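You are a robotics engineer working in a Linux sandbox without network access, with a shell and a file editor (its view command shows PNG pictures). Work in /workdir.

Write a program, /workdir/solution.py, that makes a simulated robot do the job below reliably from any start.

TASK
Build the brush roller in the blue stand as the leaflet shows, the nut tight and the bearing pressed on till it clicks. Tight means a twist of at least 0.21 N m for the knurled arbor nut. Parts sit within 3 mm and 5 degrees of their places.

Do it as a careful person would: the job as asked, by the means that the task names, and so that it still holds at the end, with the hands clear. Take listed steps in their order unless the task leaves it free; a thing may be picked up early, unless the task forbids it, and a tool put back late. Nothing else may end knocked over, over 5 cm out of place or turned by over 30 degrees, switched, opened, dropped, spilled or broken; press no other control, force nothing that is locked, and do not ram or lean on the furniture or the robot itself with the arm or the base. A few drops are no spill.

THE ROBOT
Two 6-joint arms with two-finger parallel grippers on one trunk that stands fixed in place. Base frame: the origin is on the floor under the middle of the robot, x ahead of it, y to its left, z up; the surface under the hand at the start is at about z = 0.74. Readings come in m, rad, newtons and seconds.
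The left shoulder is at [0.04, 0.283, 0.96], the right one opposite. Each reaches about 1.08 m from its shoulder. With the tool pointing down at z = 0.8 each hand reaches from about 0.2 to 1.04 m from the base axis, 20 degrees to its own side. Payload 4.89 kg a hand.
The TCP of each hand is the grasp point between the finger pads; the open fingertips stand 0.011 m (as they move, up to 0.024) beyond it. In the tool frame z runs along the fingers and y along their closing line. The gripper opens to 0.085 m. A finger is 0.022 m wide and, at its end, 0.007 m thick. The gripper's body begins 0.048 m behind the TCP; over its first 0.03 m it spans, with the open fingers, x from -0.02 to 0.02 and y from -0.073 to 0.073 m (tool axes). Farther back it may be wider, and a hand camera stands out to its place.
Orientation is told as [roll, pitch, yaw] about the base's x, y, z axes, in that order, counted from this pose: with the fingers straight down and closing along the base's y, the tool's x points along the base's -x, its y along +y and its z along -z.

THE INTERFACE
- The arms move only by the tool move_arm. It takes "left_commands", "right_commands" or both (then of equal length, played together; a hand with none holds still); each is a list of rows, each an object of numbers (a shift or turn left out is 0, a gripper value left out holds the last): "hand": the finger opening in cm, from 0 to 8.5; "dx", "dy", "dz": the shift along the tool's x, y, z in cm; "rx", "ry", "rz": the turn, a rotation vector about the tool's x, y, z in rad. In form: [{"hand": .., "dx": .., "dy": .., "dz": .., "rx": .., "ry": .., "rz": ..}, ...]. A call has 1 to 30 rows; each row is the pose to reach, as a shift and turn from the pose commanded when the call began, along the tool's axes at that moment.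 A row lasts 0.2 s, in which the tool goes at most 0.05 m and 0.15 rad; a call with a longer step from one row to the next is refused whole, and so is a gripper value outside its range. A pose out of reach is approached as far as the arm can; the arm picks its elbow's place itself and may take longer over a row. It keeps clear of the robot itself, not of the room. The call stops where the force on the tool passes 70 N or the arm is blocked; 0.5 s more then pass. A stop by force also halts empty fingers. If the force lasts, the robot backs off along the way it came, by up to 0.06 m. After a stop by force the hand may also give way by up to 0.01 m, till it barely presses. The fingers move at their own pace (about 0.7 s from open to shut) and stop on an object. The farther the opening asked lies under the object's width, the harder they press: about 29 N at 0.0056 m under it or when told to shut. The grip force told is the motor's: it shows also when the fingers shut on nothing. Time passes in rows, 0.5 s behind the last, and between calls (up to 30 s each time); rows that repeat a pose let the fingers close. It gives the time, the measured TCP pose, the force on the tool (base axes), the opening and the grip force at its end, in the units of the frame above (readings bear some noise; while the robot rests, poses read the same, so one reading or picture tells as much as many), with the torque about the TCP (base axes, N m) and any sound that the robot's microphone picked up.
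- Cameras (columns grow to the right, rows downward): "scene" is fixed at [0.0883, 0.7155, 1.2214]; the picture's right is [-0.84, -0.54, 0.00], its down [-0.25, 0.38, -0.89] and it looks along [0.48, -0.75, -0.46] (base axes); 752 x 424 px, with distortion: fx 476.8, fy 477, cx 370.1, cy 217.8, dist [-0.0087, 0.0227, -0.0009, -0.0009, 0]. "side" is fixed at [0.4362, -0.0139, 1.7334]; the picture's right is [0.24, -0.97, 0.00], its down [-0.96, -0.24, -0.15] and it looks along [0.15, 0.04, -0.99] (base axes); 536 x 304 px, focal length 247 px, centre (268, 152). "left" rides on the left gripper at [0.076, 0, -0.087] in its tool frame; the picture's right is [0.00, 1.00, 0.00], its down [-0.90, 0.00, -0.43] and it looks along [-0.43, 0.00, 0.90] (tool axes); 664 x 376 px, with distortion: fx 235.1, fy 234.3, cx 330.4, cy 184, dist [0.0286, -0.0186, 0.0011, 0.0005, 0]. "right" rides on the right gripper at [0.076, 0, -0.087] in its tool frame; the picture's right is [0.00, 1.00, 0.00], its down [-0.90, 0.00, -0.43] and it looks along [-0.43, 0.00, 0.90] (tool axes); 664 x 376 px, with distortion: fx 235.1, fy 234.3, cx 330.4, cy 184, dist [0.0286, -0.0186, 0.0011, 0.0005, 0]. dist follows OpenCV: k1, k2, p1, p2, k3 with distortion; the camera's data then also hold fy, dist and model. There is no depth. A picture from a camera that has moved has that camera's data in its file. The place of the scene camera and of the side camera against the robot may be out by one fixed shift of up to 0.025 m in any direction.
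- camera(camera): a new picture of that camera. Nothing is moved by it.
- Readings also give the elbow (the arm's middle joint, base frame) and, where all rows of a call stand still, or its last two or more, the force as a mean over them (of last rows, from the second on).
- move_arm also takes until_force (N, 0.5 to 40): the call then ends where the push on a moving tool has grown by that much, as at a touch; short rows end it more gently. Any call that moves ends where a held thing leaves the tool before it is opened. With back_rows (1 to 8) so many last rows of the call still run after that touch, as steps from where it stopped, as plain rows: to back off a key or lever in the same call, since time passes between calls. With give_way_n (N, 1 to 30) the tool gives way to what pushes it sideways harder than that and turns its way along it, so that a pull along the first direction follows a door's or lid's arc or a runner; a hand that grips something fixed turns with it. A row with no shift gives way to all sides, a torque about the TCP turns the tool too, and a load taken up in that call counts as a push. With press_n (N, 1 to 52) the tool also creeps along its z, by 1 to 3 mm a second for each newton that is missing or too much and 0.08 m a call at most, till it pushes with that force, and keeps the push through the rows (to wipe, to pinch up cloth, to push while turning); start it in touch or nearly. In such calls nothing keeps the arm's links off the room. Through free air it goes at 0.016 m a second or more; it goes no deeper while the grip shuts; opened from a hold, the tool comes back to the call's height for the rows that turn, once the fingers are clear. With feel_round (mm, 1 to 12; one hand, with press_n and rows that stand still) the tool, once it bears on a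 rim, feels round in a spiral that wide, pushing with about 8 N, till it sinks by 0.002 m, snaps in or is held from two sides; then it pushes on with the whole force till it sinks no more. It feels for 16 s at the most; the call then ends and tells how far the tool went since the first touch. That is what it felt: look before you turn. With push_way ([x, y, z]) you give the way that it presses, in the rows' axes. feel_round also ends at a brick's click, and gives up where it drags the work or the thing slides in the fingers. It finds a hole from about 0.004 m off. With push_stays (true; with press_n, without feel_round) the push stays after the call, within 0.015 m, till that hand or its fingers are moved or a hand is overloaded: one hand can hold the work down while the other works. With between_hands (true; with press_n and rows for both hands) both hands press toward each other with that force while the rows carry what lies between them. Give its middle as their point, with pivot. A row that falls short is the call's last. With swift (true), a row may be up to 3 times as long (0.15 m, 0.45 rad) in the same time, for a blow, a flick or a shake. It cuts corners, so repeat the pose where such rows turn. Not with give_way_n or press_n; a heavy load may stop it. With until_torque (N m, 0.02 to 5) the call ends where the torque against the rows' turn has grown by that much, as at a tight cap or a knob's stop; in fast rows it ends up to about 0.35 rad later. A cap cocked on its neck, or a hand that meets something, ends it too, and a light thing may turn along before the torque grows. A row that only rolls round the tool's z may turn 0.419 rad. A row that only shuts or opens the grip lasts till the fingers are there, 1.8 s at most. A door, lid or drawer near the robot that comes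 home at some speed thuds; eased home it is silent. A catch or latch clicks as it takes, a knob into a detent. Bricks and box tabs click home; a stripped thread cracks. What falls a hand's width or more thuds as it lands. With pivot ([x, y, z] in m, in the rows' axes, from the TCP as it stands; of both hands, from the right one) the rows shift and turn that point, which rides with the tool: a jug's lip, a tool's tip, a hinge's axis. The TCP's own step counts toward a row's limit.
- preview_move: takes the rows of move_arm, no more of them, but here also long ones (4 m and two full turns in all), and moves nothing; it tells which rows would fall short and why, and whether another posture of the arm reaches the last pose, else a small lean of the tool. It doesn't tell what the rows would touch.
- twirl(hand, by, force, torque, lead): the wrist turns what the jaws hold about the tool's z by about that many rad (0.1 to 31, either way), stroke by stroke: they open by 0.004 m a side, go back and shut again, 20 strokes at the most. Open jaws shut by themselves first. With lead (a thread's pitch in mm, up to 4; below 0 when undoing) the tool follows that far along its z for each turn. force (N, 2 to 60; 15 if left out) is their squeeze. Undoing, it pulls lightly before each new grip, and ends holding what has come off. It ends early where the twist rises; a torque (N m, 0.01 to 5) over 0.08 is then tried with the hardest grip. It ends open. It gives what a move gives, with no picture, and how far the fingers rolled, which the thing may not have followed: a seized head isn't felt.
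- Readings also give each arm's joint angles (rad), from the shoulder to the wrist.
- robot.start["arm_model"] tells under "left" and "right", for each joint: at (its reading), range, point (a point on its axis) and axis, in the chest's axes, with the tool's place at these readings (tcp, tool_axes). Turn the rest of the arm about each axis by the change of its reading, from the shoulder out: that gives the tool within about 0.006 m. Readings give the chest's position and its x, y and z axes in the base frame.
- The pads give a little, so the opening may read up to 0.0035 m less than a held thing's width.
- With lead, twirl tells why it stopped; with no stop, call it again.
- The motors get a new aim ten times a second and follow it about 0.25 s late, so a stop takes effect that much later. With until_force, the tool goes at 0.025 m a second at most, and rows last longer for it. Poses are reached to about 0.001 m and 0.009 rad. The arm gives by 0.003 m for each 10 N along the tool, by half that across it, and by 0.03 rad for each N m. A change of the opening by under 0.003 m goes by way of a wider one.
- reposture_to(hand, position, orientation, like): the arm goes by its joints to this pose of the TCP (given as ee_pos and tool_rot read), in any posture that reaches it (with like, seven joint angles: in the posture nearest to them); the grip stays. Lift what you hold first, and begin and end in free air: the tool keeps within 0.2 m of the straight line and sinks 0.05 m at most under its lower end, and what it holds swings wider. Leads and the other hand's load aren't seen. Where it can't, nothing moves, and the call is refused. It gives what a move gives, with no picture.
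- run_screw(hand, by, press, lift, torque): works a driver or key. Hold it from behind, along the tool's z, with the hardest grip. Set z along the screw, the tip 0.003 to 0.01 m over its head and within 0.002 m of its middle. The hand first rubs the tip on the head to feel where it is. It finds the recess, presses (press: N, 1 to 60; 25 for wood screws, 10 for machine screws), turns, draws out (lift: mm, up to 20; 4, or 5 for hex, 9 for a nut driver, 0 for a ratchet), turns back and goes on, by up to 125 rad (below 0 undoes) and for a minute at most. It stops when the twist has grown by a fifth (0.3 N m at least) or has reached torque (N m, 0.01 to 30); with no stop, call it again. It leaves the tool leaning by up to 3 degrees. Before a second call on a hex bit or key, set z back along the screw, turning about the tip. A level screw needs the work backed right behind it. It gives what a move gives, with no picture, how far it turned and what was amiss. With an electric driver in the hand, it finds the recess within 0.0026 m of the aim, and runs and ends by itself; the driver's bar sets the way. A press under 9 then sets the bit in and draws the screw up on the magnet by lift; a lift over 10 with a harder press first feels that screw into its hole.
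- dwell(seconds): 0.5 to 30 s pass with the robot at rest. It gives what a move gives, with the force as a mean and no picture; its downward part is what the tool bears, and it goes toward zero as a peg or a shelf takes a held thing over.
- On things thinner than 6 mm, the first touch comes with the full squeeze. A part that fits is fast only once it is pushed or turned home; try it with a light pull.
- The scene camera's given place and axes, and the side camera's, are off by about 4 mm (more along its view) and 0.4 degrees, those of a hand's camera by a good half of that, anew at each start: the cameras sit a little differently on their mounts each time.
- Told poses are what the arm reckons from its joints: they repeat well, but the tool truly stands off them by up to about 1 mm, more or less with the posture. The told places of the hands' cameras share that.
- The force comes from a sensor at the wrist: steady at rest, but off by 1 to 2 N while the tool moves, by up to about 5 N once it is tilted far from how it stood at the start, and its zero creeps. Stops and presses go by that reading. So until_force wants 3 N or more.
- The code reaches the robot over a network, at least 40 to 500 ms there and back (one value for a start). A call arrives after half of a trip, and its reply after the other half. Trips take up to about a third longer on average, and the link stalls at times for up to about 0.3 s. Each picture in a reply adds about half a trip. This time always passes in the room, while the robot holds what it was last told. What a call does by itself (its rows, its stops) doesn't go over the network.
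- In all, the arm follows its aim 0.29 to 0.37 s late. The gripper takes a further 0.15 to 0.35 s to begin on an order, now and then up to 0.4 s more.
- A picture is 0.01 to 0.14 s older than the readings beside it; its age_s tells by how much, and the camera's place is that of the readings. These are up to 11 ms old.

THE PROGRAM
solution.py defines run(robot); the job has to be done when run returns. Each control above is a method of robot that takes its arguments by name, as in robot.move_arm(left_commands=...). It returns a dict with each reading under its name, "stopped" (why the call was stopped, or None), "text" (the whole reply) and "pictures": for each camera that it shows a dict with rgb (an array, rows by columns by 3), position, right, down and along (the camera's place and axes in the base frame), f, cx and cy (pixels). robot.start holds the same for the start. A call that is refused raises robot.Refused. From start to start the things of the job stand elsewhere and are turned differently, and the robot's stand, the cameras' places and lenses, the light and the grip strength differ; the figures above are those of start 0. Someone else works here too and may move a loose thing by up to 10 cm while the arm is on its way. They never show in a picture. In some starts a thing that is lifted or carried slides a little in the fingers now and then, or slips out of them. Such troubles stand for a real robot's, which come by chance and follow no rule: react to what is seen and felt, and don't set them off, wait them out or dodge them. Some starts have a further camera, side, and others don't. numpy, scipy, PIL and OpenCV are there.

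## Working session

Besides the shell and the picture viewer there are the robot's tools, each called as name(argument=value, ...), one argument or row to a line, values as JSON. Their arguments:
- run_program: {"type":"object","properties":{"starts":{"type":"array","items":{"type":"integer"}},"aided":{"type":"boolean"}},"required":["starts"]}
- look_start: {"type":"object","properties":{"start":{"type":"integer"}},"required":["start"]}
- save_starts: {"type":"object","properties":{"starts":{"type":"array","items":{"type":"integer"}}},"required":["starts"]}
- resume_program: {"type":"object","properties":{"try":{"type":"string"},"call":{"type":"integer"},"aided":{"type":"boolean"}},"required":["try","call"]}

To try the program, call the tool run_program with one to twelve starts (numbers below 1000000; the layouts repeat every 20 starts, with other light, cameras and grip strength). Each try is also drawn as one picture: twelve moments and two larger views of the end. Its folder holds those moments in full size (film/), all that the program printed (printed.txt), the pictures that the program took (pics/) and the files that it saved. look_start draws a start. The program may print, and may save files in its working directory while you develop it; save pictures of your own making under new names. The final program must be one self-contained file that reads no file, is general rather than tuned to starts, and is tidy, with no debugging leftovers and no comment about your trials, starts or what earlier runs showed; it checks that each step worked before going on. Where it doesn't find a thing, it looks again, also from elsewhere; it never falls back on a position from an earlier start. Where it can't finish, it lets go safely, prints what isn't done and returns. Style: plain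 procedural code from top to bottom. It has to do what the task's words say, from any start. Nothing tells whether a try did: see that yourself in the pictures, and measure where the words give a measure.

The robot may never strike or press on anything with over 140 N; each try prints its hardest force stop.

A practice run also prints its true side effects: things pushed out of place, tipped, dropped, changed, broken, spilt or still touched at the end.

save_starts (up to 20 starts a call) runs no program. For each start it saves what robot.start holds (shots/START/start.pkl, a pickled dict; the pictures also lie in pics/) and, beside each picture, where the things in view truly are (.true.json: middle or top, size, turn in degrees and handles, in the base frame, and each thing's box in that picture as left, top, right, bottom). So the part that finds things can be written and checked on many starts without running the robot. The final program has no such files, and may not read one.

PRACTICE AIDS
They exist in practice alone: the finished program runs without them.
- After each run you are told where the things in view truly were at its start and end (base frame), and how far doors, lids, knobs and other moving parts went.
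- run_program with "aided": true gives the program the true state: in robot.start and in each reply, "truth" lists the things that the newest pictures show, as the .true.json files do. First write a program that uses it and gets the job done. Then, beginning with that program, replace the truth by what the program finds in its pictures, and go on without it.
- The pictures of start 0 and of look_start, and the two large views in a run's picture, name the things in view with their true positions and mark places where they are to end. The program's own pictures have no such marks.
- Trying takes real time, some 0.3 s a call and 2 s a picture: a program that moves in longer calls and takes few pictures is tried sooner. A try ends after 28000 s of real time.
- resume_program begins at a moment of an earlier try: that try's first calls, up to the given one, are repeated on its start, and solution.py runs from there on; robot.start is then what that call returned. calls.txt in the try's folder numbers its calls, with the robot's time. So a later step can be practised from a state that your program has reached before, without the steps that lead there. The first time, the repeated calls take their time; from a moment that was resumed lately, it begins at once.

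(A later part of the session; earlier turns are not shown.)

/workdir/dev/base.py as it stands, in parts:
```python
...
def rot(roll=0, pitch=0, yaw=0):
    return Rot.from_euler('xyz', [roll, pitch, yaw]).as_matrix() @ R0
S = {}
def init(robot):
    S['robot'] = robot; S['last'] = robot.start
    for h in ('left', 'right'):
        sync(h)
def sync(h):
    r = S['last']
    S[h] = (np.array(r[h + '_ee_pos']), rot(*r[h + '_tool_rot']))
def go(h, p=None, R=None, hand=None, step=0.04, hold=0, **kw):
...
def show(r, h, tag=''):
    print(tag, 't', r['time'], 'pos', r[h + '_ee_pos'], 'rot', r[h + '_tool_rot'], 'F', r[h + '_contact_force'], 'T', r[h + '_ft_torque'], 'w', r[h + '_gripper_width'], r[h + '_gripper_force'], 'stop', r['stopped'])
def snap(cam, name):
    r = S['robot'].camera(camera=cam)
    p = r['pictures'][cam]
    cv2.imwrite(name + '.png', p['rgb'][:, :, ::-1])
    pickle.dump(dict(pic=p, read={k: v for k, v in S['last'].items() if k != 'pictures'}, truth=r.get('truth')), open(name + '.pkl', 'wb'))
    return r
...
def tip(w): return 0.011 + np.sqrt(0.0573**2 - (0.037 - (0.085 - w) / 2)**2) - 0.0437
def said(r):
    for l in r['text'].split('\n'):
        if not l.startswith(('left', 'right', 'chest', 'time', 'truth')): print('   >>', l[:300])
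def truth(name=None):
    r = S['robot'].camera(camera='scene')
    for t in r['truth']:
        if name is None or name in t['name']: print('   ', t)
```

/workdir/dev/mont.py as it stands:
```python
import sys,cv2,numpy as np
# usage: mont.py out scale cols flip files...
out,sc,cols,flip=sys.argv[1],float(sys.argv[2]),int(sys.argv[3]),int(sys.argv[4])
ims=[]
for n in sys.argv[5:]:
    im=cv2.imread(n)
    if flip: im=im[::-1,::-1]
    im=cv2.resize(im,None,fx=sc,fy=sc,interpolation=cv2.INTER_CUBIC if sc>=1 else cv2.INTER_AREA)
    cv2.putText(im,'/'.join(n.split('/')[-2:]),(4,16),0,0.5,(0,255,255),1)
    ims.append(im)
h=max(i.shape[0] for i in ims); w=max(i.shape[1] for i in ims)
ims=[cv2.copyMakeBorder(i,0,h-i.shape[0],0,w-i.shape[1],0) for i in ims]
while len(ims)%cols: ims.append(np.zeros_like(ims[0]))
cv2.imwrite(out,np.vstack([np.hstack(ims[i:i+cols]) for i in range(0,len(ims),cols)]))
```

View /workdir/pics/a.png

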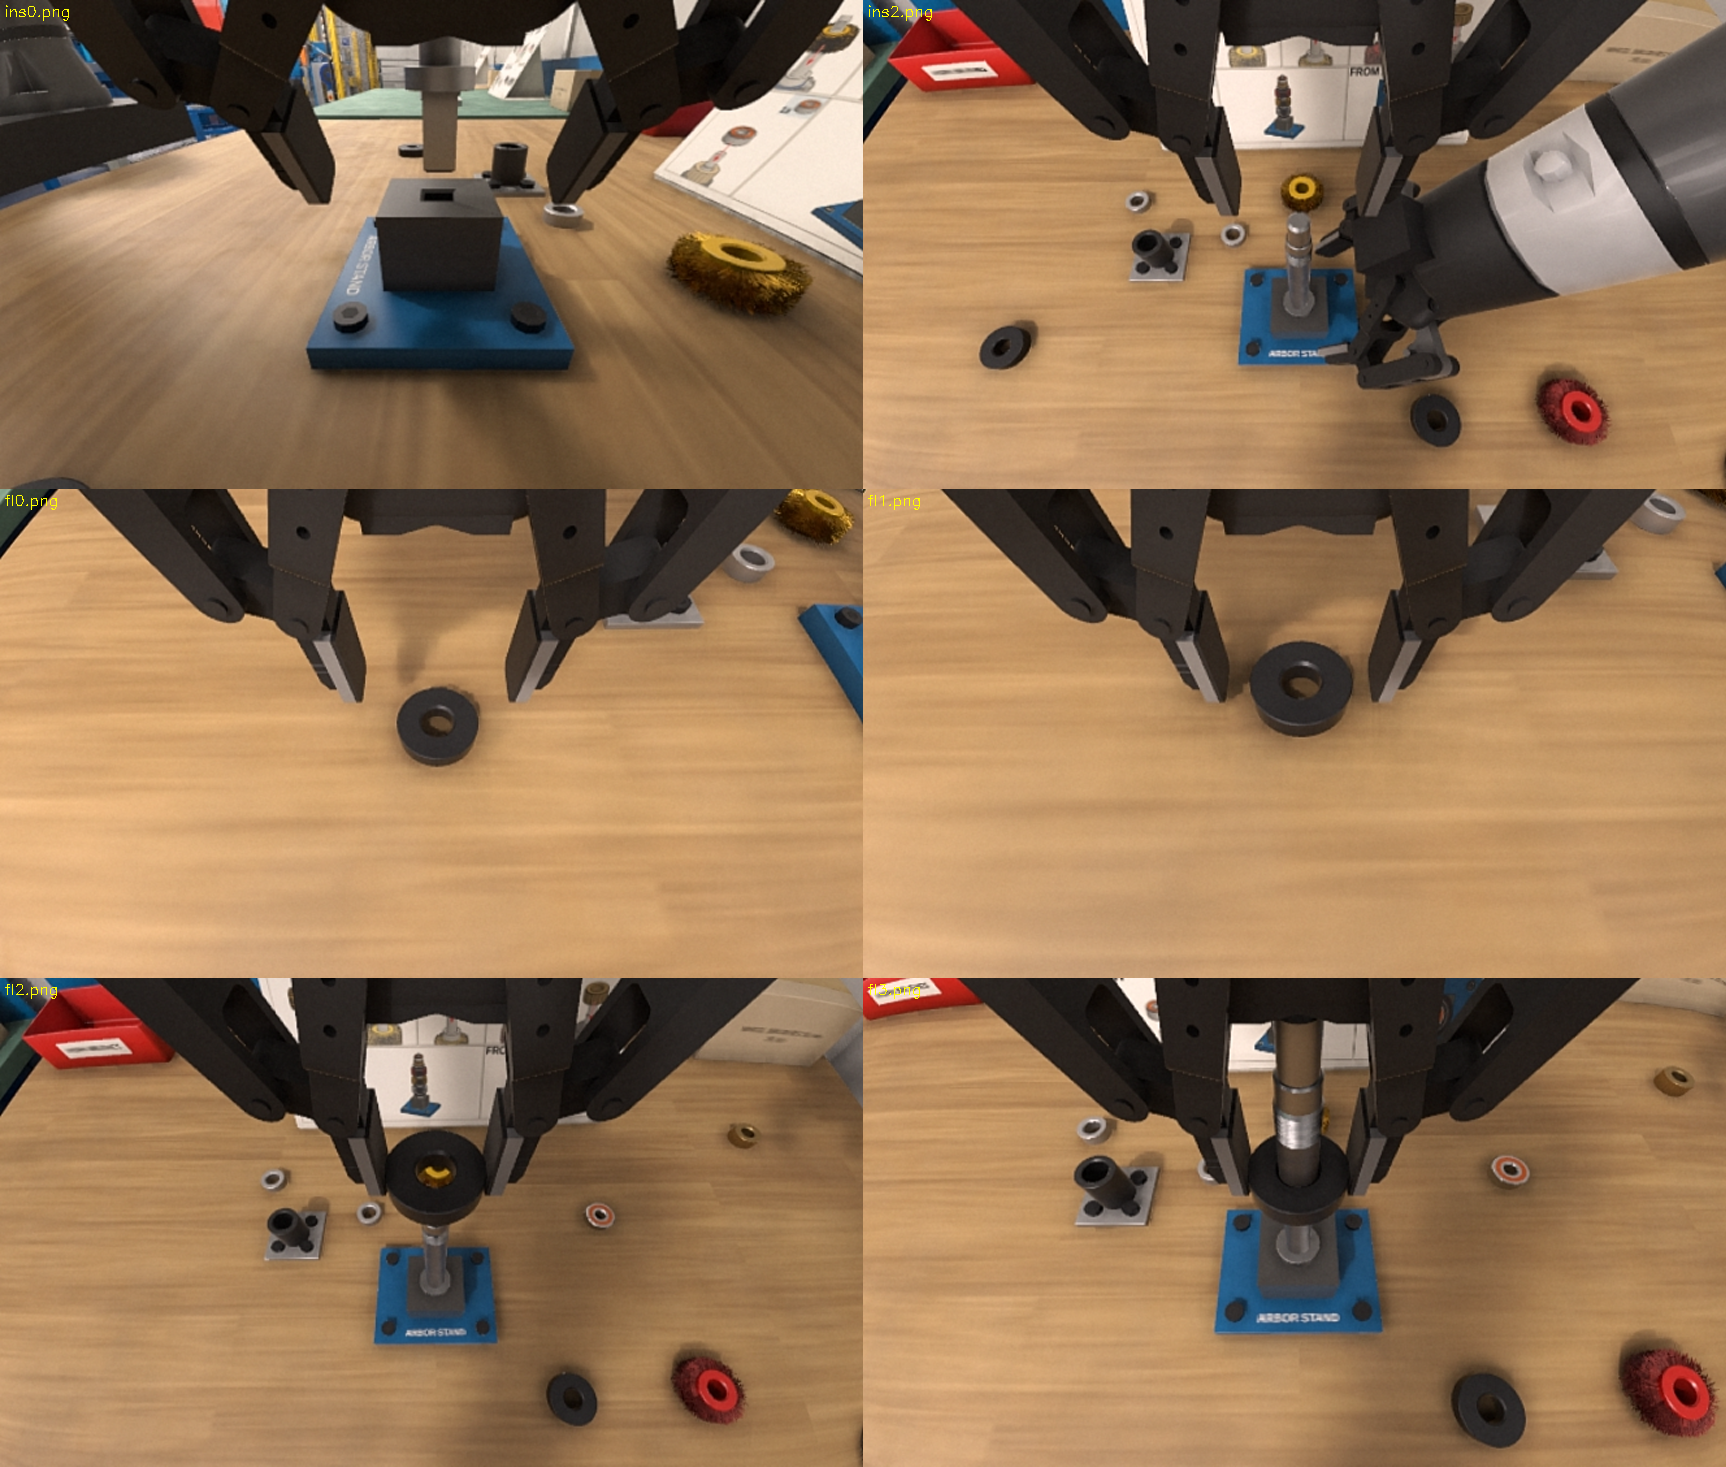

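```bash
cd /workdir; cat >> dev/base.py <<'EOF'
def exact(h, p, R=None, **kw):
    R = S[h][1] if R is None else R
    r = go(h, p, R, **kw)
    sync(h)
    if np.linalg.norm(S[h][0] - p) > 0.0005:
        r = go(h, p, R)
    return r
def find(name, skip=None):
    r = S['robot'].camera(camera='side')
    c = [t for t in r['truth'] if t['name'] == name and t['centre'][2] < 0.77]
    return np.array(c[0]['centre'])
EOF
cat dev/base.py > solution.py; cat >> solution.py <<'EOF'
def run(robot):
    init(robot)
    T = robot.camera(camera='scene')['truth']
    park = dict(left=[0.5, 0.4, 1.0], right=[0.5, -0.25, 1.0])
    go('left', park['left'], rot())
    used = []
    for k, (h, name, d, th, zs) in enumerate([('right', 'steel wheel brush', 0.055, 0.021, 0.809), ('left', 'spacer ring', 0.028, 0.011, 0.83), ('right', 'brass wheel brush', 0.055, 0.021, 0.84),
                       ('left', 'spacer ring', 0.028, 0.011, 0.86), ('right', 'nylon wheel brush', 0.055, 0.021, 0.872), ('left', 'arbor flange', 0.042, 0.011, 0.892), ('right', 'knurled arbor nut', 0.033, 0.014, 0.9)]):
        t = [t for t in T if t['name'] == name and t['centre'][2] < 0.77 and t not in used][0]; used.append(t)
        x, y, _ = t['centre']
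        go(h, [x, y, 1.0], rot(), hand=min(0.085, d + 0.02))
        exact(h, [x, y, 0.81]); snap(h, 'p%d_0' % k)
        z = 0.742 + tip(d)
        exact(h, [x, y, z], step=0.01)
        r = go(h, hand=0.0); show(r, h, name); said(r); snap(h, 'p%d_1' % k)
        go(h, [x, y, 1.0])
        exact(h, [0.6, 0.1, 0.98]); snap(h, 'p%d_2' % k)
        zz = max(0.8935, zs + z - 0.74 - 0.003)
        r = go(h, [0.6, 0.1, zz], step=0.004, until_force=5); show(r, h, zz); said(r)
        snap(h, 'p%d_3' % k)
        if 'nut' in name: break
        r = go(h, hand=min(0.085, d + 0.015), hold=3); show(r, h); said(r)
        go(h, [0.6, 0.1, 1.0]); snap(h, 'p%d_4' % k); truth(name)
        go(h, park[h])
    truth('nut')
EOF
grep -c . runs/005_start6/calls.txt; tail -3 runs/005_start6/calls.txt
```

```text
46
44 80.4 s move_arm
45 80.7 s camera
46 81.1 s camera
```

resume_program(
  try="005_start6",
  call=46,
  aided=true,
)

```text
start 6: the program ran to its end; ended at 286 s after 128 calls; force stops 0; side effects: roller nut is still touched; picture: runs/006_start6/film.png
truly, at the start (base frame, m): arbor middle [0.67, 0.26, 0.839], turned -78.0 degrees; arbor flange middle [0.503, -0.024, 0.745], turned -121.0 degrees; steel wheel brush middle [0.442, -0.322, 0.75], turned 100.0 degrees; spacer ring middle [0.696, 0.178, 0.745], turned -85.0 degrees; brass wheel brush middle [0.754, 0.095, 0.75], turned 126.0 degrees; spacer ring middle [0.744, 0.301, 0.745], turned 82.0 degrees; nylon wheel brush middle [0.509, -0.148, 0.75], turned -148.0 degrees; arbor flange middle [0.568, 0.398, 0.745], turned 88.0 degrees; knurled arbor nut middle [0.81, -0.315, 0.747], turned -94.0 degrees; ball bearing middle [0.691, -0.093, 0.745], turned 50.0 degrees; leaflet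 middle [0.931, 0.079, 0.873], turned -89.0 degrees
truly, at the end (base frame, m): arbor middle [0.6, 0.1, 0.849], turned -90.0 degrees; arbor flange middle [0.6, 0.1, 0.878], turned -121.0 degrees; steel wheel brush middle [0.6, 0.1, 0.82], turned 103.0 degrees; spacer ring middle [0.6, 0.1, 0.835], turned -82.0 degrees; brass wheel brush middle [0.6, 0.1, 0.851], turned 123.0 degrees; spacer ring middle [0.6, 0.1, 0.867], turned 79.0 degrees; nylon wheel brush middle [0.576, -0.123, 0.75], turned -151.0 degrees; arbor flange middle [0.6, 0.1, 0.804], turned 87.0 degrees; knurled arbor nut middle [0.6, 0.1, 0.923], turned -94.0 degrees; ball bearing middle [0.691, -0.093, 0.745], turned 50.0 degrees; leaflet middle [0.931, 0.079, 0.873], turned -89.0 degrees
 0.841]}
    {'name': 'spacer ring', 'centre': [0.6, 0.1, 0.867], 'size': [0.028, 0.028, 0.011], 'yaw': 80.0, 'tilt': 0, 'foot_top_z': [0.862, 0.872]}
nylon wheel brush t 215.7 pos [0.5086, -0.1478, 0.7637] rot [-0.002, 0.0, 0.0] F [-0.6, -0.9, 5.8] T [0.06, 0.03, 0.01] w 0.0 26.3 stop None
0.8935 t 224.2 pos [0.6007, 0.0998, 0.9638] rot [0.0, -0.005, 0.0] F [0.4, -0.2, 0.4] T [0.03, 0.02, 0.01] w 0.0 22.8 stop stopped in row 7 (right hand): the force on the tool changed by as much as was asked; the commanded pose now lies on the row's line, as far along as the tool got
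   >> stopped in row 7 (right hand): the force on the tool changed by as much as was asked; the commanded pose now lies on the row's line, as far along as the tool got
 t 227.5 pos [0.6007, 0.0998, 0.9637] rot [0.0, -0.005, 0.0] F [0.2, 0.0, -0.3] T [-0.01, 0.01, 0.02] w 0.07 0.0 stop None
    {'name': 'nylon wheel brush', 'centre': [0.576, -0.123, 0.75], 'size': [0.055, 0.055, 0.021], 'yaw': -151.0, 'tilt': 0, 'foot_top_z': [0.74, 0.761]}
arbor flange t 246.1 pos [0.5027, -0.0242, 0.7651] rot [0.002, 0.002, -0.007] F [0.2, -0.5, 0.0] T [0.06, 0.02, -0.01] w 0.0419 32.7 stop None
0.9134637562172846 t 256.2 pos [0.6001, 0.1, 0.9143] rot [-0.003, -0.002, 0.002] F [0.2, 0.1, -0.2] T [0.05, 0.08, -0.01] w 0.0419 32.7 stop None
 t 258.7 pos [0.6001, 0.1, 0.9142] rot [-0.005, -0.002, 0.002] F [0.4, -0.3, 0.4] T [0.04, 0.05, -0.01] w 0.0572 0.0 stop None
    {'name': 'arbor flange', 'centre': [0.6, 0.1, 0.878], 'size': [0.042, 0.042, 0.011], 'yaw': -121.0, 'tilt': 0, 'foot_top_z': [0.872, 0.883]}
    {'name': 'arbor flange', 'centre': [0.6, 0.1, 0.803], 'size': [0.042, 0.042, 0.011], 'yaw': 87.0, 'tilt': 0, 'foot_top_z': [0.798, 0.809]}
knurled arbor nut t 274.4 pos [0.8106, -0.3149, 0.7654] rot [-0.002, 0.005, -0.002] F [-0.3, 0.0, -0.2] T [0.03, -0.01, 0.01] w 0.0328 32.4 stop None
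0.9225342422372703 t 285.2 pos [0.6009, 0.1001, 0.9412] rot [0.002, -0.005, -0.002] F [0.6, -0.2, 0.8] T [0.03, -0.01, -0.01] w 0.0328 32.7 stop stopped in row 13 (right hand): the force on the tool changed by as much as was asked; the commanded pose now lies on the row's line, as far along as the tool got
   >> stopped in row 13 (right hand): the force on the tool changed by as much as was asked; the commanded pose now lies on the row's line, as far along as the tool got
    {'name': 'knurled arbor nut', 'centre': [0.6, 0.1, 0.923], 'size': [0.033, 0.033, 0.014], 'yaw': -94.0, 'tilt': 0, 'foot_top_z': [0.916, 0.93]}
```

```bash
cd /workdir/runs/006_start6; head -22 printed.txt | cut -c1-230; cat calls.txt | tail -3; python3 ../../dev/mont.py ../../pics/a.png 1.0 3 1 p0_0.png p0_1.png p0_4.png p1_0.png p1_2.png p1_4.png p4_0.png p6_0.png p6_3.png
```

```text
steel wheel brush t 93.7 pos [0.4424, -0.3225, 0.7618] rot [0.002, 0.002, 0.0] F [-0.1, -0.6, -0.3] T [0.1, 0.0, 0.01] w 0.054 32.8 stop None
0.8935 t 106.5 pos [0.5999, 0.1001, 0.8937] rot [0.0, 0.001, 0.0] F [-0.7, -0.1, -1.0] T [0.03, -0.03, 0.0] w 0.054 32.7 stop None
 t 109.3 pos [0.5999, 0.1001, 0.8936] rot [0.0, 0.001, 0.0] F [0.3, -0.2, -0.1] T [0.04, 0.05, 0.0] w 0.0704 0.0 stop None
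    {'name': 'steel wheel brush', 'centre': [0.6, 0.1, 0.819], 'size': [0.055, 0.055, 0.021], 'yaw': 103.0, 'tilt': 0, 'foot_top_z': [0.809, 0.83]}
spacer ring t 127.7 pos [0.6959, 0.1773, 0.7664] rot [-0.002, 0.004, -0.004] F [-0.1, -0.4, 0.4] T [0.05, -0.02, 0.0] w 0.0275 32.9 stop None
0.8935 t 138.8 pos [0.6, 0.0998, 0.8939] rot [0.002, -0.003, 0.005] F [0.1, 0.0, 0.6] T [-0.01, 0.01, 0.01] w 0.0275 32.8 stop None
 t 141.3 pos [0.6, 0.0998, 0.894] rot [0.002, -0.003, 0.005] F [-0.2, -0.2, 0.5] T [0.02, -0.03, 0.01] w 0.0428 0.0 stop None
    {'name': 'spacer ring', 'centre': [0.6, 0.1, 0.835], 'size': [0.028, 0.028, 0.011], 'yaw': -82.0, 'tilt': 0, 'foot_top_z': [0.83, 0.841]}
    {'name': 'spacer ring', 'centre': [0.744, 0.301, 0.745], 'size': [0.028, 0.028, 0.011], 'yaw': 82.0, 'tilt': 0, 'foot_top_z': [0.74, 0.751]}
brass wheel brush t 157.0 pos [0.7537, 0.0951, 0.7622] rot [0.002, 0.002, 0.0] F [0.2, -0.6, 0.0] T [0.06, 0.03, 0.01] w 0.054 32.9 stop None
0.8935 t 168.3 pos [0.5997, 0.1002, 0.8937] rot [-0.002, 0.005, 0.0] F [-0.1, -0.3, -1.0] T [0.02, 0.01, 0.0] w 0.054 32.5 stop None
 t 170.9 pos [0.5997, 0.1001, 0.8937] rot [-0.002, 0.005, 0.0] F [0.1, -0.2, 0.1] T [0.0, 0.02, 0.01] w 0.0704 0.0 stop None
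    {'name': 'brass wheel brush', 'centre': [0.6, 0.1, 0.851], 'size': [0.055, 0.055, 0.021], 'yaw': 123.0, 'tilt': 0, 'foot_top_z': [0.841, 0.862]}
spacer ring t 186.3 pos [0.7438, 0.3008, 0.7659] rot [0.003, 0.001, 0.002] F [-0.1, -0.4, 0.5] T [0.05, -0.02, 0.0] w 0.0275 32.9 stop None
0.8935 t 198.2 pos [0.6, 0.0999, 0.8932] rot [0.003, 0.001, 0.002] F [0.5, -0.4, 0.6] T [0.06, 0.06, 0.0] w 0.0275 33.3 stop None
 t 200.8 pos [0.6001, 0.0999, 0.8933] rot [0.003, 0.001, 0.002] F [0.4, -0.2, 0.6] T [0.03, 0.04, 0.0] w 0.0436 0.1 stop None
    {'name': 'spacer ring', 'centre': [0.6, 0.1, 0.835], 'size': [0.028, 0.028, 0.011], 'yaw': -82.0, 'tilt': 0, 'foot_top_z': [0.83, 0.841]}
    {'name': 'spacer ring', 'centre': [0.6, 0.1, 0.867], 'size': [0.028, 0.028, 0.011], 'yaw': 80.0, 'tilt': 0, 'foot_top_z': [0.862, 0.872]}
nylon wheel brush t 215.7 pos [0.5086, -0.1478, 0.7637] rot [-0.002, 0.0, 0.0] F [-0.6, -0.9, 5.8] T [0.06, 0.03, 0.01] w 0.0 26.3 stop None
0.8935 t 224.2 pos [0.6007, 0.0998, 0.9638] rot [0.0, -0.005, 0.0] F [0.4, -0.2, 0.4] T [0.03, 0.02, 0.01] w 0.0 22.8 stop stopped in row 7 (right hand): the force on the tool changed by as much as was asked; the commanded pose no
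   >> stopped in row 7 (right hand): the force on the tool changed by as much as was asked; the commanded pose now lies on the row's line, as far along as the tool got
 t 227.5 pos [0.6007, 0.0998, 0.9637] rot [0.0, -0.005, 0.0] F [0.2, 0.0, -0.3] T [-0.01, 0.01, 0.02] w 0.07 0.0 stop None
172 285.2 s move_arm
173 285.5 s camera
174 285.9 s camera
```

View /workdir/pics/a.png

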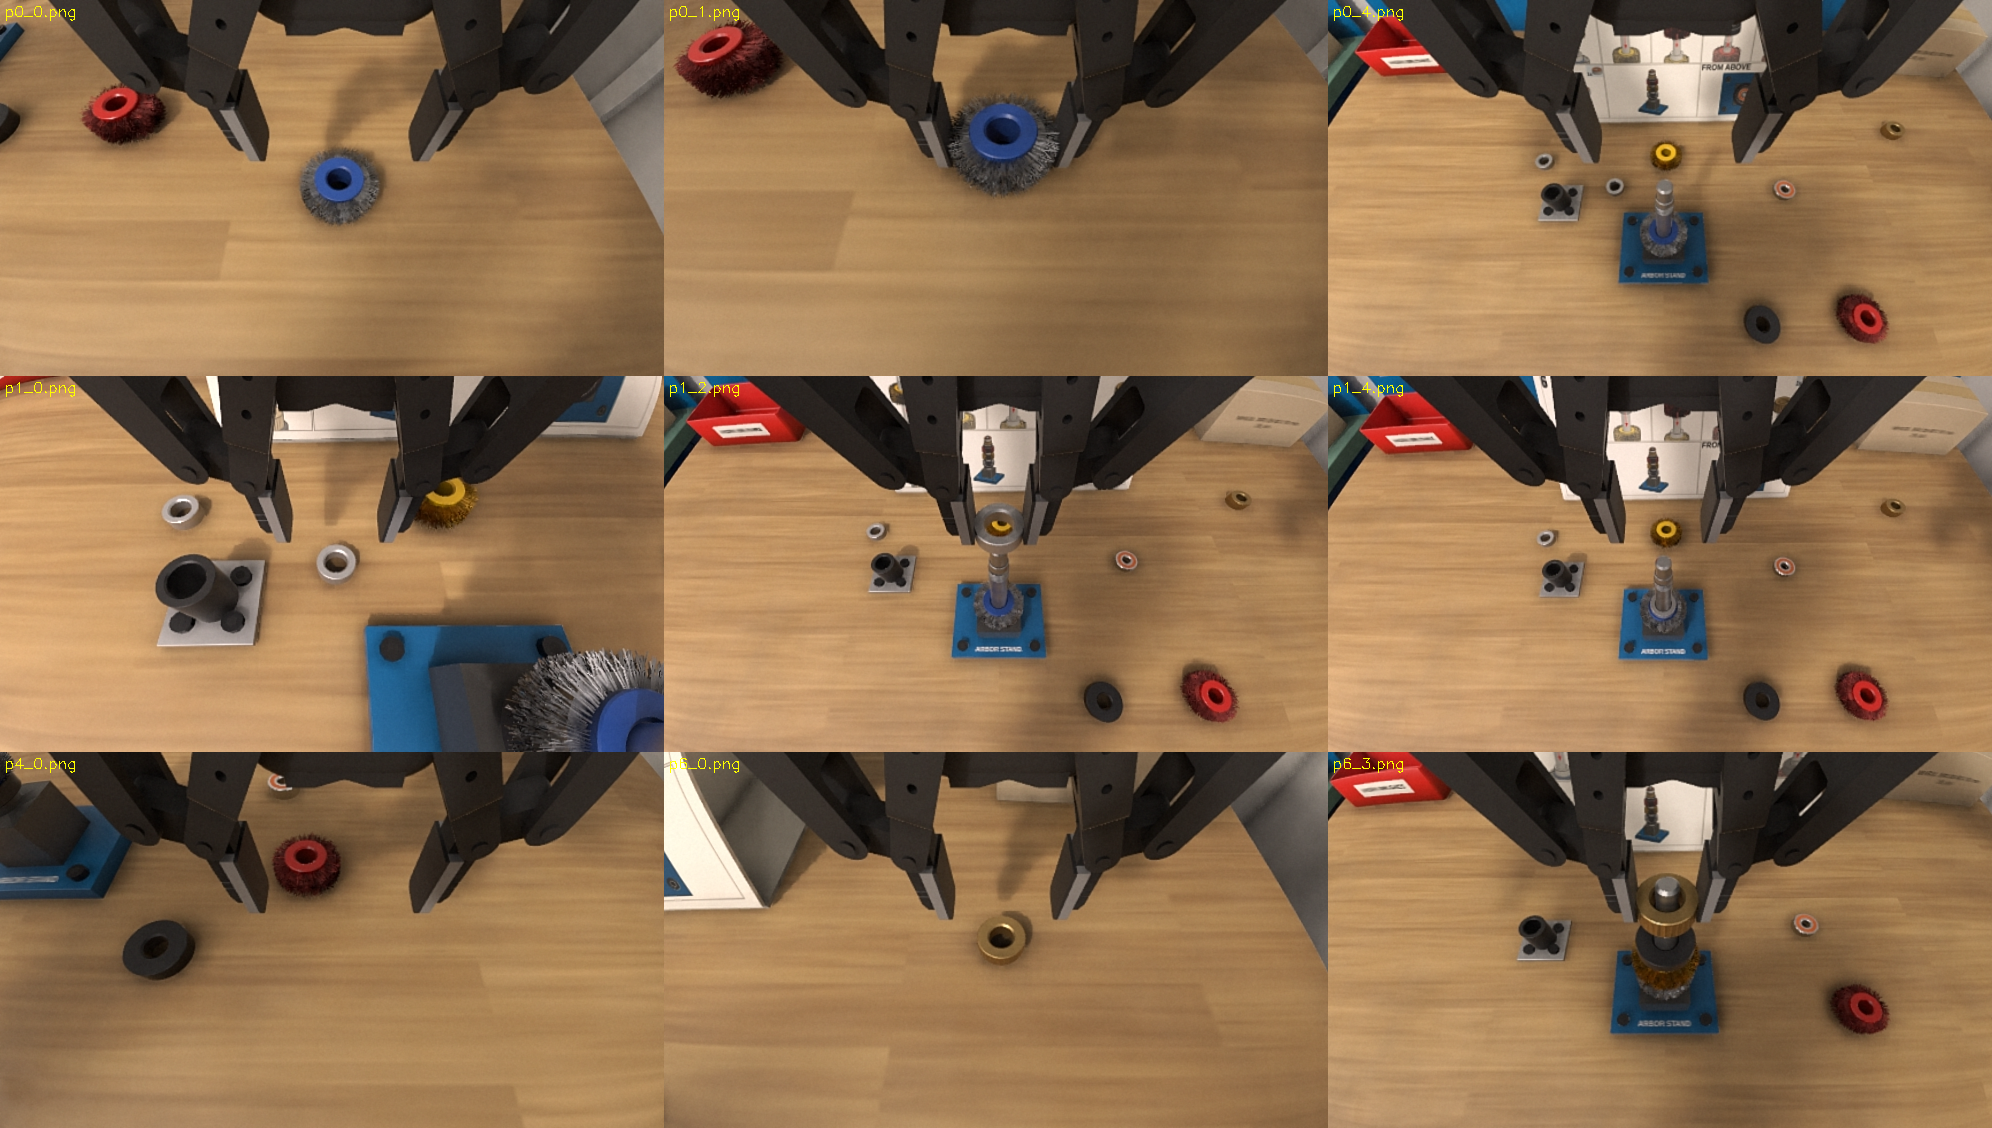

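```bash
cd /workdir; awk '$2>200 && $2<216' runs/006_start6/calls.txt; cat dev/base.py > solution.py; cat >> solution.py <<'EOF'
def run(robot):
    init(robot)
    park = dict(left=[0.5, 0.4, 1.0], right=[0.5, -0.25, 1.0])
    for k, (h, name, d, th, zs) in enumerate([('right', 'nylon wheel brush', 0.055, 0.021, 0.872), ('left', 'arbor flange', 0.042, 0.011, 0.893), ('right', 'knurled arbor nut', 0.033, 0.014, 0.9)]):
        x, y, _ = find(name)
        go(h, [x, y, S[h][0][2]], rot(), hand=min(0.085, d + 0.02))
        exact(h, [x, y, 0.81])
        x, y, _ = find(name)
        z = 0.742 + tip(d)
        exact(h, [x, y, z], step=0.01)
        r = go(h, hand=0.0); show(r, h, name); said(r)
        go(h, [x, y, 1.0])
        exact(h, [0.6, 0.1, 0.98])
        zz = max(0.8935, zs + z - 0.74 - 0.003)
        r = go(h, [0.6, 0.1, zz], step=0.004, until_force=5); show(r, h, zz); said(r)
        snap(h, 'p%d_3' % k)
        if 'nut' in name: break
        r = go(h, hand=min(0.085, d + 0.015), hold=3); show(r, h); said(r)
        go(h, [0.6, 0.1, 1.0]); truth(name)
        go(h, park[h])
    truth('nut')
    for i in range(4):
        r = robot.twirl(hand=h, by=6.28, lead=2.0, torque=0.3); show(r, h, 'twirl'); said(r); S['last'] = r; sync(h)
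        truth('nut'); snap(h, 'tw%d' % i)
EOF
```

```text
117 200.8 s move_arm
118 202.3 s move_arm
119 202.5 s camera
120 202.9 s camera
121 205.6 s move_arm
122 207.1 s move_arm
123 209.0 s move_arm
124 210.2 s move_arm
125 210.5 s camera
126 212.6 s move_arm
127 213.7 s move_arm
128 215.7 s move_arm
```

resume_program(
  try="006_start6",
  call=122,
  aided=true,
)

```text
start 6: the program ran to its end; ended at 410 s after 57 calls; force stops 0; side effects: none; picture: runs/007_start6/film.png
truly, at the start (base frame, m): arbor middle [0.67, 0.26, 0.839], turned -78.0 degrees; arbor flange middle [0.503, -0.024, 0.745], turned -121.0 degrees; steel wheel brush middle [0.442, -0.322, 0.75], turned 100.0 degrees; spacer ring middle [0.696, 0.178, 0.745], turned -85.0 degrees; brass wheel brush middle [0.754, 0.095, 0.75], turned 126.0 degrees; spacer ring middle [0.744, 0.301, 0.745], turned 82.0 degrees; nylon wheel brush middle [0.509, -0.148, 0.75], turned -148.0 degrees; arbor flange middle [0.568, 0.398, 0.745], turned 88.0 degrees; knurled arbor nut middle [0.81, -0.315, 0.747], turned -94.0 degrees; ball bearing middle [0.691, -0.093, 0.745], turned 50.0 degrees; leaflet middle [0.931, 0.079, 0.873], turned -89.0 degrees
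truly, at the end (base frame, m): arbor middle [0.6, 0.1, 0.849], turned -91.0 degrees; arbor flange middle [0.6, 0.1, 0.878], turned -123.0 degrees; steel wheel brush middle [0.6, 0.1, 0.819], turned 102.0 degrees; spacer ring middle [0.6, 0.1, 0.835], turned -84.0 degrees; brass wheel brush middle [0.6, 0.1, 0.851], turned 122.0 degrees; spacer ring middle [0.6, 0.1, 0.867], turned 78.0 degrees; nylon wheel brush middle [0.825, 0.094, 0.764], turned -60.0 degrees; arbor flange middle [0.6, 0.1, 0.803], turned 86.0 degrees; knurled arbor nut middle [0.6, 0.1, 0.915], turned -93.0 degrees; ball bearing middle [0.691, -0.093, 0.745], turned 50.0 degrees; leaflet middle [0.932, 0.079, 0.873], turned -89.0 degrees
6 stop None
 t 254.5 pos [0.6004, 0.0999, 0.9144] rot [0.0, -0.001, 0.003] F [-0.2, 0.2, 0.6] T [-0.03, -0.04, 0.0] w 0.0572 0.0 stop None
    {'name': 'arbor flange', 'centre': [0.6, 0.1, 0.878], 'size': [0.042, 0.042, 0.011], 'yaw': -122.0, 'tilt': 0, 'foot_top_z': [0.872, 0.883]}
    {'name': 'arbor flange', 'centre': [0.6, 0.1, 0.803], 'size': [0.042, 0.042, 0.011], 'yaw': 87.0, 'tilt': 0, 'foot_top_z': [0.798, 0.809]}
knurled arbor nut t 269.0 pos [0.8094, -0.3146, 0.7659] rot [0.002, 0.003, 0.0] F [0.1, -0.5, 0.2] T [0.1, -0.04, -0.01] w 0.0328 32.7 stop None
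0.9225342422372703 t 278.7 pos [0.5996, 0.0996, 0.9415] rot [0.002, 0.003, 0.0] F [-0.5, 0.1, 0.2] T [0.01, 0.01, 0.01] w 0.0328 33.0 stop stopped in row 12 (right hand): the force on the tool changed by as much as was asked; the commanded pose now lies on the row's line, as far along as the tool got
   >> stopped in row 12 (right hand): the force on the tool changed by as much as was asked; the commanded pose now lies on the row's line, as far along as the tool got
    {'name': 'knurled arbor nut', 'centre': [0.6, 0.1, 0.923], 'size': [0.033, 0.033, 0.014], 'yaw': -94.0, 'tilt': 0, 'foot_top_z': [0.916, 0.93]}
twirl t 310.7 pos [0.5995, 0.0999, 0.9401] rot [0.01, 0.002, 0.005] F [-0.1, -0.4, -0.5] T [0.06, -0.01, 0.02] w 0.0491 0.0 stop None
   >> fingers rolled: 6.283
   >> strokes: 4
    {'name': 'knurled arbor nut', 'centre': [0.6, 0.1, 0.921], 'size': [0.033, 0.033, 0.014], 'yaw': -93.0, 'tilt': 0, 'foot_top_z': [0.914, 0.928]}
twirl t 342.7 pos [0.5996, 0.0993, 0.939] rot [0.028, 0.005, 0.009] F [-0.3, 0.0, -0.1] T [0.02, -0.03, 0.0] w 0.0491 0.0 stop None
   >> fingers rolled: 6.283
   >> strokes: 4
    {'name': 'knurled arbor nut', 'centre': [0.6, 0.1, 0.919], 'size': [0.033, 0.033, 0.014], 'yaw': -93.0, 'tilt': 0, 'foot_top_z': [0.912, 0.926]}
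twirl t 376.3 pos [0.5997, 0.0988, 0.9373] rot [0.028, 0.003, 0.016] F [-0.3, -0.2, -0.5] T [0.03, -0.05, 0.01] w 0.05 0.1 stop None
   >> fingers rolled: 6.283
   >> strokes: 4
    {'name': 'knurled arbor nut', 'centre': [0.6, 0.1, 0.917], 'size': [0.033, 0.033, 0.014], 'yaw': -93.0, 'tilt': 0, 'foot_top_z': [0.91, 0.924]}
twirl t 409.4 pos [0.6003, 0.0983, 0.9359] rot [0.04, 0.007, 0.018] F [-0.6, -0.5, -0.5] T [0.08, -0.09, -0.01] w 0.0491 0.0 stop None
   >> fingers rolled: 6.283
   >> strokes: 4
    {'name': 'knurled arbor nut', 'centre': [0.6, 0.1, 0.915], 'size': [0.033, 0.033, 0.014], 'yaw': -93.0, 'tilt': 0, 'foot_top_z': [0.908, 0.922]}
```

```bash
cd /workdir/runs/007_start6; head -12 printed.txt | cut -c1-330; awk '$2>205 && $2<232' calls.txt; tail -3 calls.txt; python3 ../../dev/mont.py ../../pics/a.png 1.0 3 1 p0_3.png p1_3.png tw3.png
```

```text
nylon wheel brush t 216.8 pos [0.5643, -0.1279, 0.7622] rot [0.003, -0.003, 0.0] F [0.3, -0.6, 0.2] T [0.05, 0.05, 0.02] w 0.054 32.7 stop None
0.8935 t 224.2 pos [0.6002, 0.1002, 0.9619] rot [0.003, -0.003, 0.0] F [-0.1, -0.2, 0.8] T [0.02, -0.01, 0.0] w 0.054 32.5 stop stopped in row 7 (right hand): the force on the tool changed by as much as was asked; the commanded pose now lies on the row's line, as far along as the tool got
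   >> stopped in row 7 (right hand): the force on the tool changed by as much as was asked; the commanded pose now lies on the row's line, as far along as the tool got
 t 226.7 pos [0.6002, 0.1002, 0.9619] rot [0.003, -0.003, 0.0] F [0.3, 0.1, -0.1] T [-0.03, 0.03, 0.0] w 0.07 0.0 stop None
   >> heard: thud
    {'name': 'nylon wheel brush', 'centre': [0.825, 0.094, 0.764], 'size': [0.055, 0.055, 0.021], 'yaw': -60.0, 'tilt': 140, 'foot_top_z': [0.732, 0.797]}
arbor flange t 242.7 pos [0.5035, -0.0239, 0.7646] rot [0.0, -0.001, 0.003] F [0.9, 0.1, 0.2] T [0.04, 0.14, -0.01] w 0.0419 32.9 stop None
0.9144637562172847 t 251.9 pos [0.6005, 0.0998, 0.9145] rot [0.0, -0.003, 0.003] F [0.5, 0.4, -0.7] T [-0.05, 0.06, 0.0] w 0.0419 32.6 stop None
 t 254.5 pos [0.6004, 0.0999, 0.9144] rot [0.0, -0.001, 0.003] F [-0.2, 0.2, 0.6] T [-0.03, -0.04, 0.0] w 0.0572 0.0 stop None
    {'name': 'arbor flange', 'centre': [0.6, 0.1, 0.878], 'size': [0.042, 0.042, 0.011], 'yaw': -122.0, 'tilt': 0, 'foot_top_z': [0.872, 0.883]}
    {'name': 'arbor flange', 'centre': [0.6, 0.1, 0.803], 'size': [0.042, 0.042, 0.011], 'yaw': 87.0, 'tilt': 0, 'foot_top_z': [0.798, 0.809]}
knurled arbor nut t 269.0 pos [0.8094, -0.3146, 0.7659] rot [0.002, 0.003, 0.0] F [0.1, -0.5, 0.2] T [0.1, -0.04, -0.01] w 0.0328 32.7 stop None
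121 205.6 s move_arm
122 207.1 s move_arm
123 207.4 s camera
124 208.6 s move_arm
125 210.5 s move_arm
126 210.8 s camera
127 213.4 s move_arm
128 214.6 s move_arm
129 216.8 s move_arm
130 218.9 s move_arm
131 221.0 s move_arm
132 222.1 s move_arm
133 224.2 s move_arm
134 224.5 s camera
135 226.7 s move_arm
136 227.9 s move_arm
137 228.2 s camera
138 231.2 s move_arm
139 231.5 s camera
177 409.4 s twirl
178 409.6 s camera
179 410.0 s camera
```

View /workdir/pics/a.png

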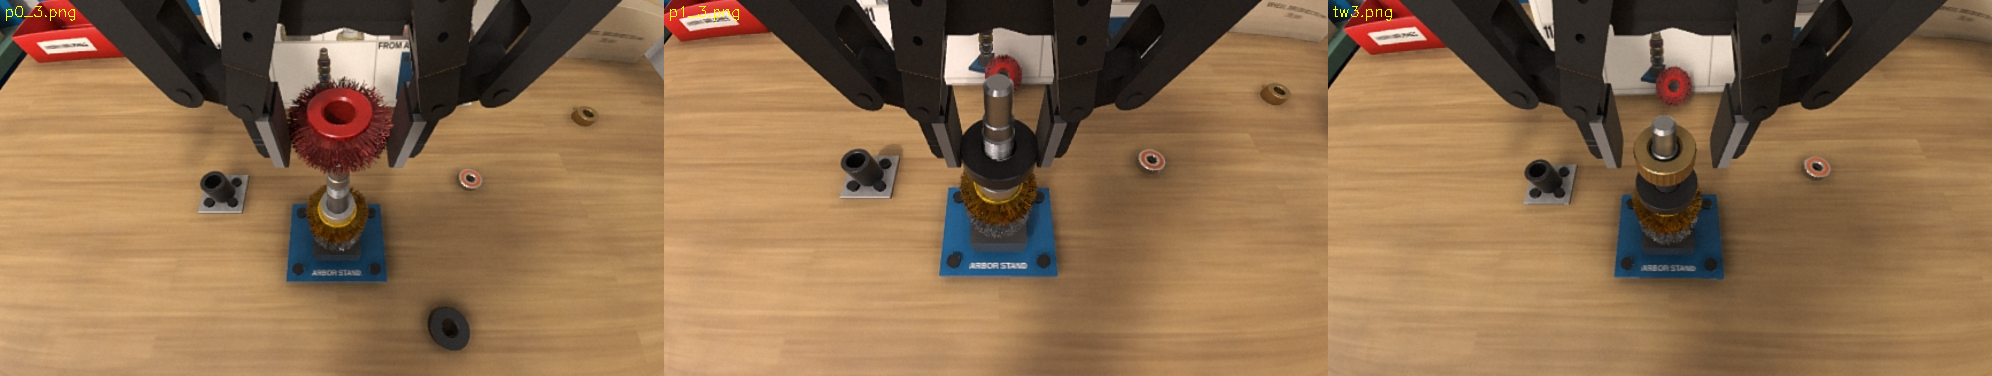

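```bash
cd /workdir; cat dev/base.py > solution.py; cat >> solution.py <<'EOF'
def run(robot):
    init(robot)
    park = dict(left=[0.5, 0.4, 1.0], right=[0.5, -0.25, 1.0])
    for k, (h, name, d, th, zs) in enumerate([('right', 'nylon wheel brush', 0.055, 0.021, 0.872), ('left', 'arbor flange', 0.042, 0.011, 0.893), ('right', 'knurled arbor nut', 0.033, 0.014, 0.9)]):
        x, y, _ = find(name)
        go(h, [x, y, S[h][0][2]], rot(), hand=min(0.085, d + 0.02))
        exact(h, [x, y, 0.81])
        if k == 0:
            for i in range(6):
                print(S['robot'].dwell(seconds=0.5)['time'], find(name))
        x, y, _ = find(name)
        z = 0.742 + tip(d)
        exact(h, [x, y, z], step=0.01)
        r = go(h, hand=0.0); show(r, h, name); said(r)
        go(h, [x, y, 1.0])
        exact(h, [0.6, 0.1, 0.98])
        zz = max(0.8935, zs + z - 0.74 - 0.003)
        r = go(h, [0.6, 0.1, zz], step=0.004, until_force=5); show(r, h, zz); said(r)
        if 'nut' in name: break
        r = go(h, hand=min(0.085, d + 0.015), hold=3); show(r, h); said(r)
        go(h, [0.6, 0.1, 1.0]); truth(name)
        go(h, park[h])
    truth('nut')
    def roll(a, dz=0, step=0.4, **kw):
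        n = int(np.ceil(abs(a) / step))
        r = robot.move_arm(right_commands=[dict(rz=a * i / n, dz=100 * dz * i / n) for i in range(1, n + 1)], **kw)
        S['last'] = r; sync(h); show(r, h, 'roll'); said(r); print(r['right_joint angles'][-1], r["right joints allow a turn about the tool's z of"])
        return r
    go(h, hand=0.045)
    roll(-2.4)
    for i in range(9):
        r = go(h, hand=0.0); show(r, h, 'shut')
        r = roll(4.8, 0.002 * 4.8 / 6.283, until_torque=0.1)
        truth('nut')
        if r['stopped']: break
        go(h, hand=0.045)
        roll(-4.8)
    snap(h, 'tight')
EOF
```

```text
(no output)
```

resume_program(
  try="006_start6",
  call=122,
  aided=true,
)

```text
start 6: the program ran to its end; ended at 381 s after 94 calls; force stops 0; side effects: roller nut is still touched; picture: runs/008_start6/film.png
truly, at the start (base frame, m): arbor middle [0.67, 0.26, 0.839], turned -78.0 degrees; arbor flange middle [0.503, -0.024, 0.745], turned -121.0 degrees; steel wheel brush middle [0.442, -0.322, 0.75], turned 100.0 degrees; spacer ring middle [0.696, 0.178, 0.745], turned -85.0 degrees; brass wheel brush middle [0.754, 0.095, 0.75], turned 126.0 degrees; spacer ring middle [0.744, 0.301, 0.745], turned 82.0 degrees; nylon wheel brush middle [0.509, -0.148, 0.75], turned -148.0 degrees; arbor flange middle [0.568, 0.398, 0.745], turned 88.0 degrees; knurled arbor nut middle [0.81, -0.315, 0.747], turned -94.0 degrees; ball bearing middle [0.691, -0.093, 0.745], turned 50.0 degrees; leaflet middle [0.931, 0.079, 0.873], turned -89.0 degrees
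truly, at the end (base frame, m): arbor middle [0.6, 0.1, 0.849], turned -87.0 degrees; arbor flange middle [0.6, 0.1, 0.899], turned -118.0 degrees; steel wheel brush middle [0.6, 0.1, 0.819], turned 106.0 degrees; spacer ring middle [0.6, 0.1, 0.835], turned -80.0 degrees; brass wheel brush middle [0.6, 0.1, 0.851], turned 126.0 degrees; spacer ring middle [0.6, 0.1, 0.867], turned 83.0 degrees; nylon wheel brush middle [0.6, 0.1, 0.883], turned -148.0 degrees; arbor flange middle [0.6, 0.1, 0.803], turned 90.0 degrees; knurled arbor nut middle [0.6, 0.1, 0.911], turned -92.0 degrees; ball bearing middle [0.691, -0.093, 0.745], turned 50.0 degrees; leaflet middle [0.931, 0.079, 0.873], turned -89.0 degrees
, -0.7] T [0.07, 0.02, 0.01] w 0.0448 0.0 stop None
-1.817 [4.887, -1.222]
shut t 341.9 pos [0.6005, 0.0997, 0.9354] rot [-0.002, -0.003, 2.404] F [-0.4, 0.3, 0.1] T [-0.02, 0.0, 0.01] w 0.0324 33.0 stop None
roll t 345.3 pos [0.6, 0.0999, 0.934] rot [-0.003, 0.002, -2.398] F [0.0, 0.1, -0.5] T [0.04, 0.01, 0.04] w 0.0324 32.4 stop None
2.985 [0.0, -5.934]
    {'name': 'knurled arbor nut', 'centre': [0.6, 0.1, 0.915], 'size': [0.033, 0.033, 0.014], 'yaw': -29.0, 'tilt': 0, 'foot_top_z': [0.908, 0.922]}
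roll t 350.6 pos [0.6004, 0.1, 0.9341] rot [0.002, 0.0, 2.403] F [-0.2, -0.1, -0.8] T [0.01, -0.02, 0.0] w 0.0455 0.1 stop None
-1.817 [4.887, -1.222]
shut t 352.3 pos [0.6003, 0.0999, 0.934] rot [0.002, 0.0, 2.401] F [-0.3, -0.8, -0.5] T [0.04, 0.03, 0.01] w 0.032 33.1 stop None
roll t 356.4 pos [0.6001, 0.1001, 0.9326] rot [0.0, 0.002, -2.396] F [0.4, 0.0, -0.4] T [0.07, 0.02, 0.04] w 0.032 32.6 stop None
2.985 [0.0, -5.934]
    {'name': 'knurled arbor nut', 'centre': [0.6, 0.1, 0.914], 'size': [0.033, 0.033, 0.014], 'yaw': 56.0, 'tilt': 0, 'foot_top_z': [0.907, 0.921]}
roll t 361.6 pos [0.6006, 0.0996, 0.9332] rot [0.0, -0.005, 2.401] F [-0.1, -0.6, -0.4] T [0.1, -0.02, -0.02] w 0.0452 0.1 stop None
-1.819 [4.887, -1.222]
shut t 363.9 pos [0.6003, 0.0995, 0.9326] rot [-0.002, -0.004, 2.401] F [0.3, -0.2, -0.7] T [0.07, 0.03, -0.01] w 0.0324 32.5 stop None
roll t 369.1 pos [0.6002, 0.1001, 0.9309] rot [-0.002, -0.002, -2.4] F [0.1, -0.1, -0.6] T [0.01, -0.01, 0.04] w 0.0324 33.2 stop None
2.986 [0.0, -5.934]
    {'name': 'knurled arbor nut', 'centre': [0.6, 0.1, 0.912], 'size': [0.033, 0.033, 0.014], 'yaw': 141.0, 'tilt': 0, 'foot_top_z': [0.905, 0.919]}
roll t 374.5 pos [0.6002, 0.1, 0.9311] rot [0.002, -0.003, 2.402] F [-0.2, -0.2, -0.4] T [0.02, -0.03, 0.02] w 0.0455 0.0 stop None
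-1.815 [4.887, -1.222]
shut t 376.2 pos [0.6001, 0.1, 0.9312] rot [0.002, -0.003, 2.402] F [-0.4, -0.6, -0.4] T [0.03, -0.03, 0.01] w 0.0328 32.9 stop None
roll t 379.8 pos [0.5999, 0.1, 0.9298] rot [-0.002, -0.002, -1.756] F [0.0, -0.2, -0.5] T [0.11, 0.0, -0.18] w 0.0328 32.8 stop stopped in row 12 (right hand): the torque grew by the amount asked; the commanded pose is now the measured one
   >> stopped in row 12 (right hand): the torque grew by the amount asked; the commanded pose is now the measured one
2.342 [0.698, -5.236]
    {'name': 'knurled arbor nut', 'centre': [0.6, 0.1, 0.911], 'size': [0.033, 0.033, 0.014], 'yaw': -93.0, 'tilt': 0, 'foot_top_z': [0.904, 0.918]}
```

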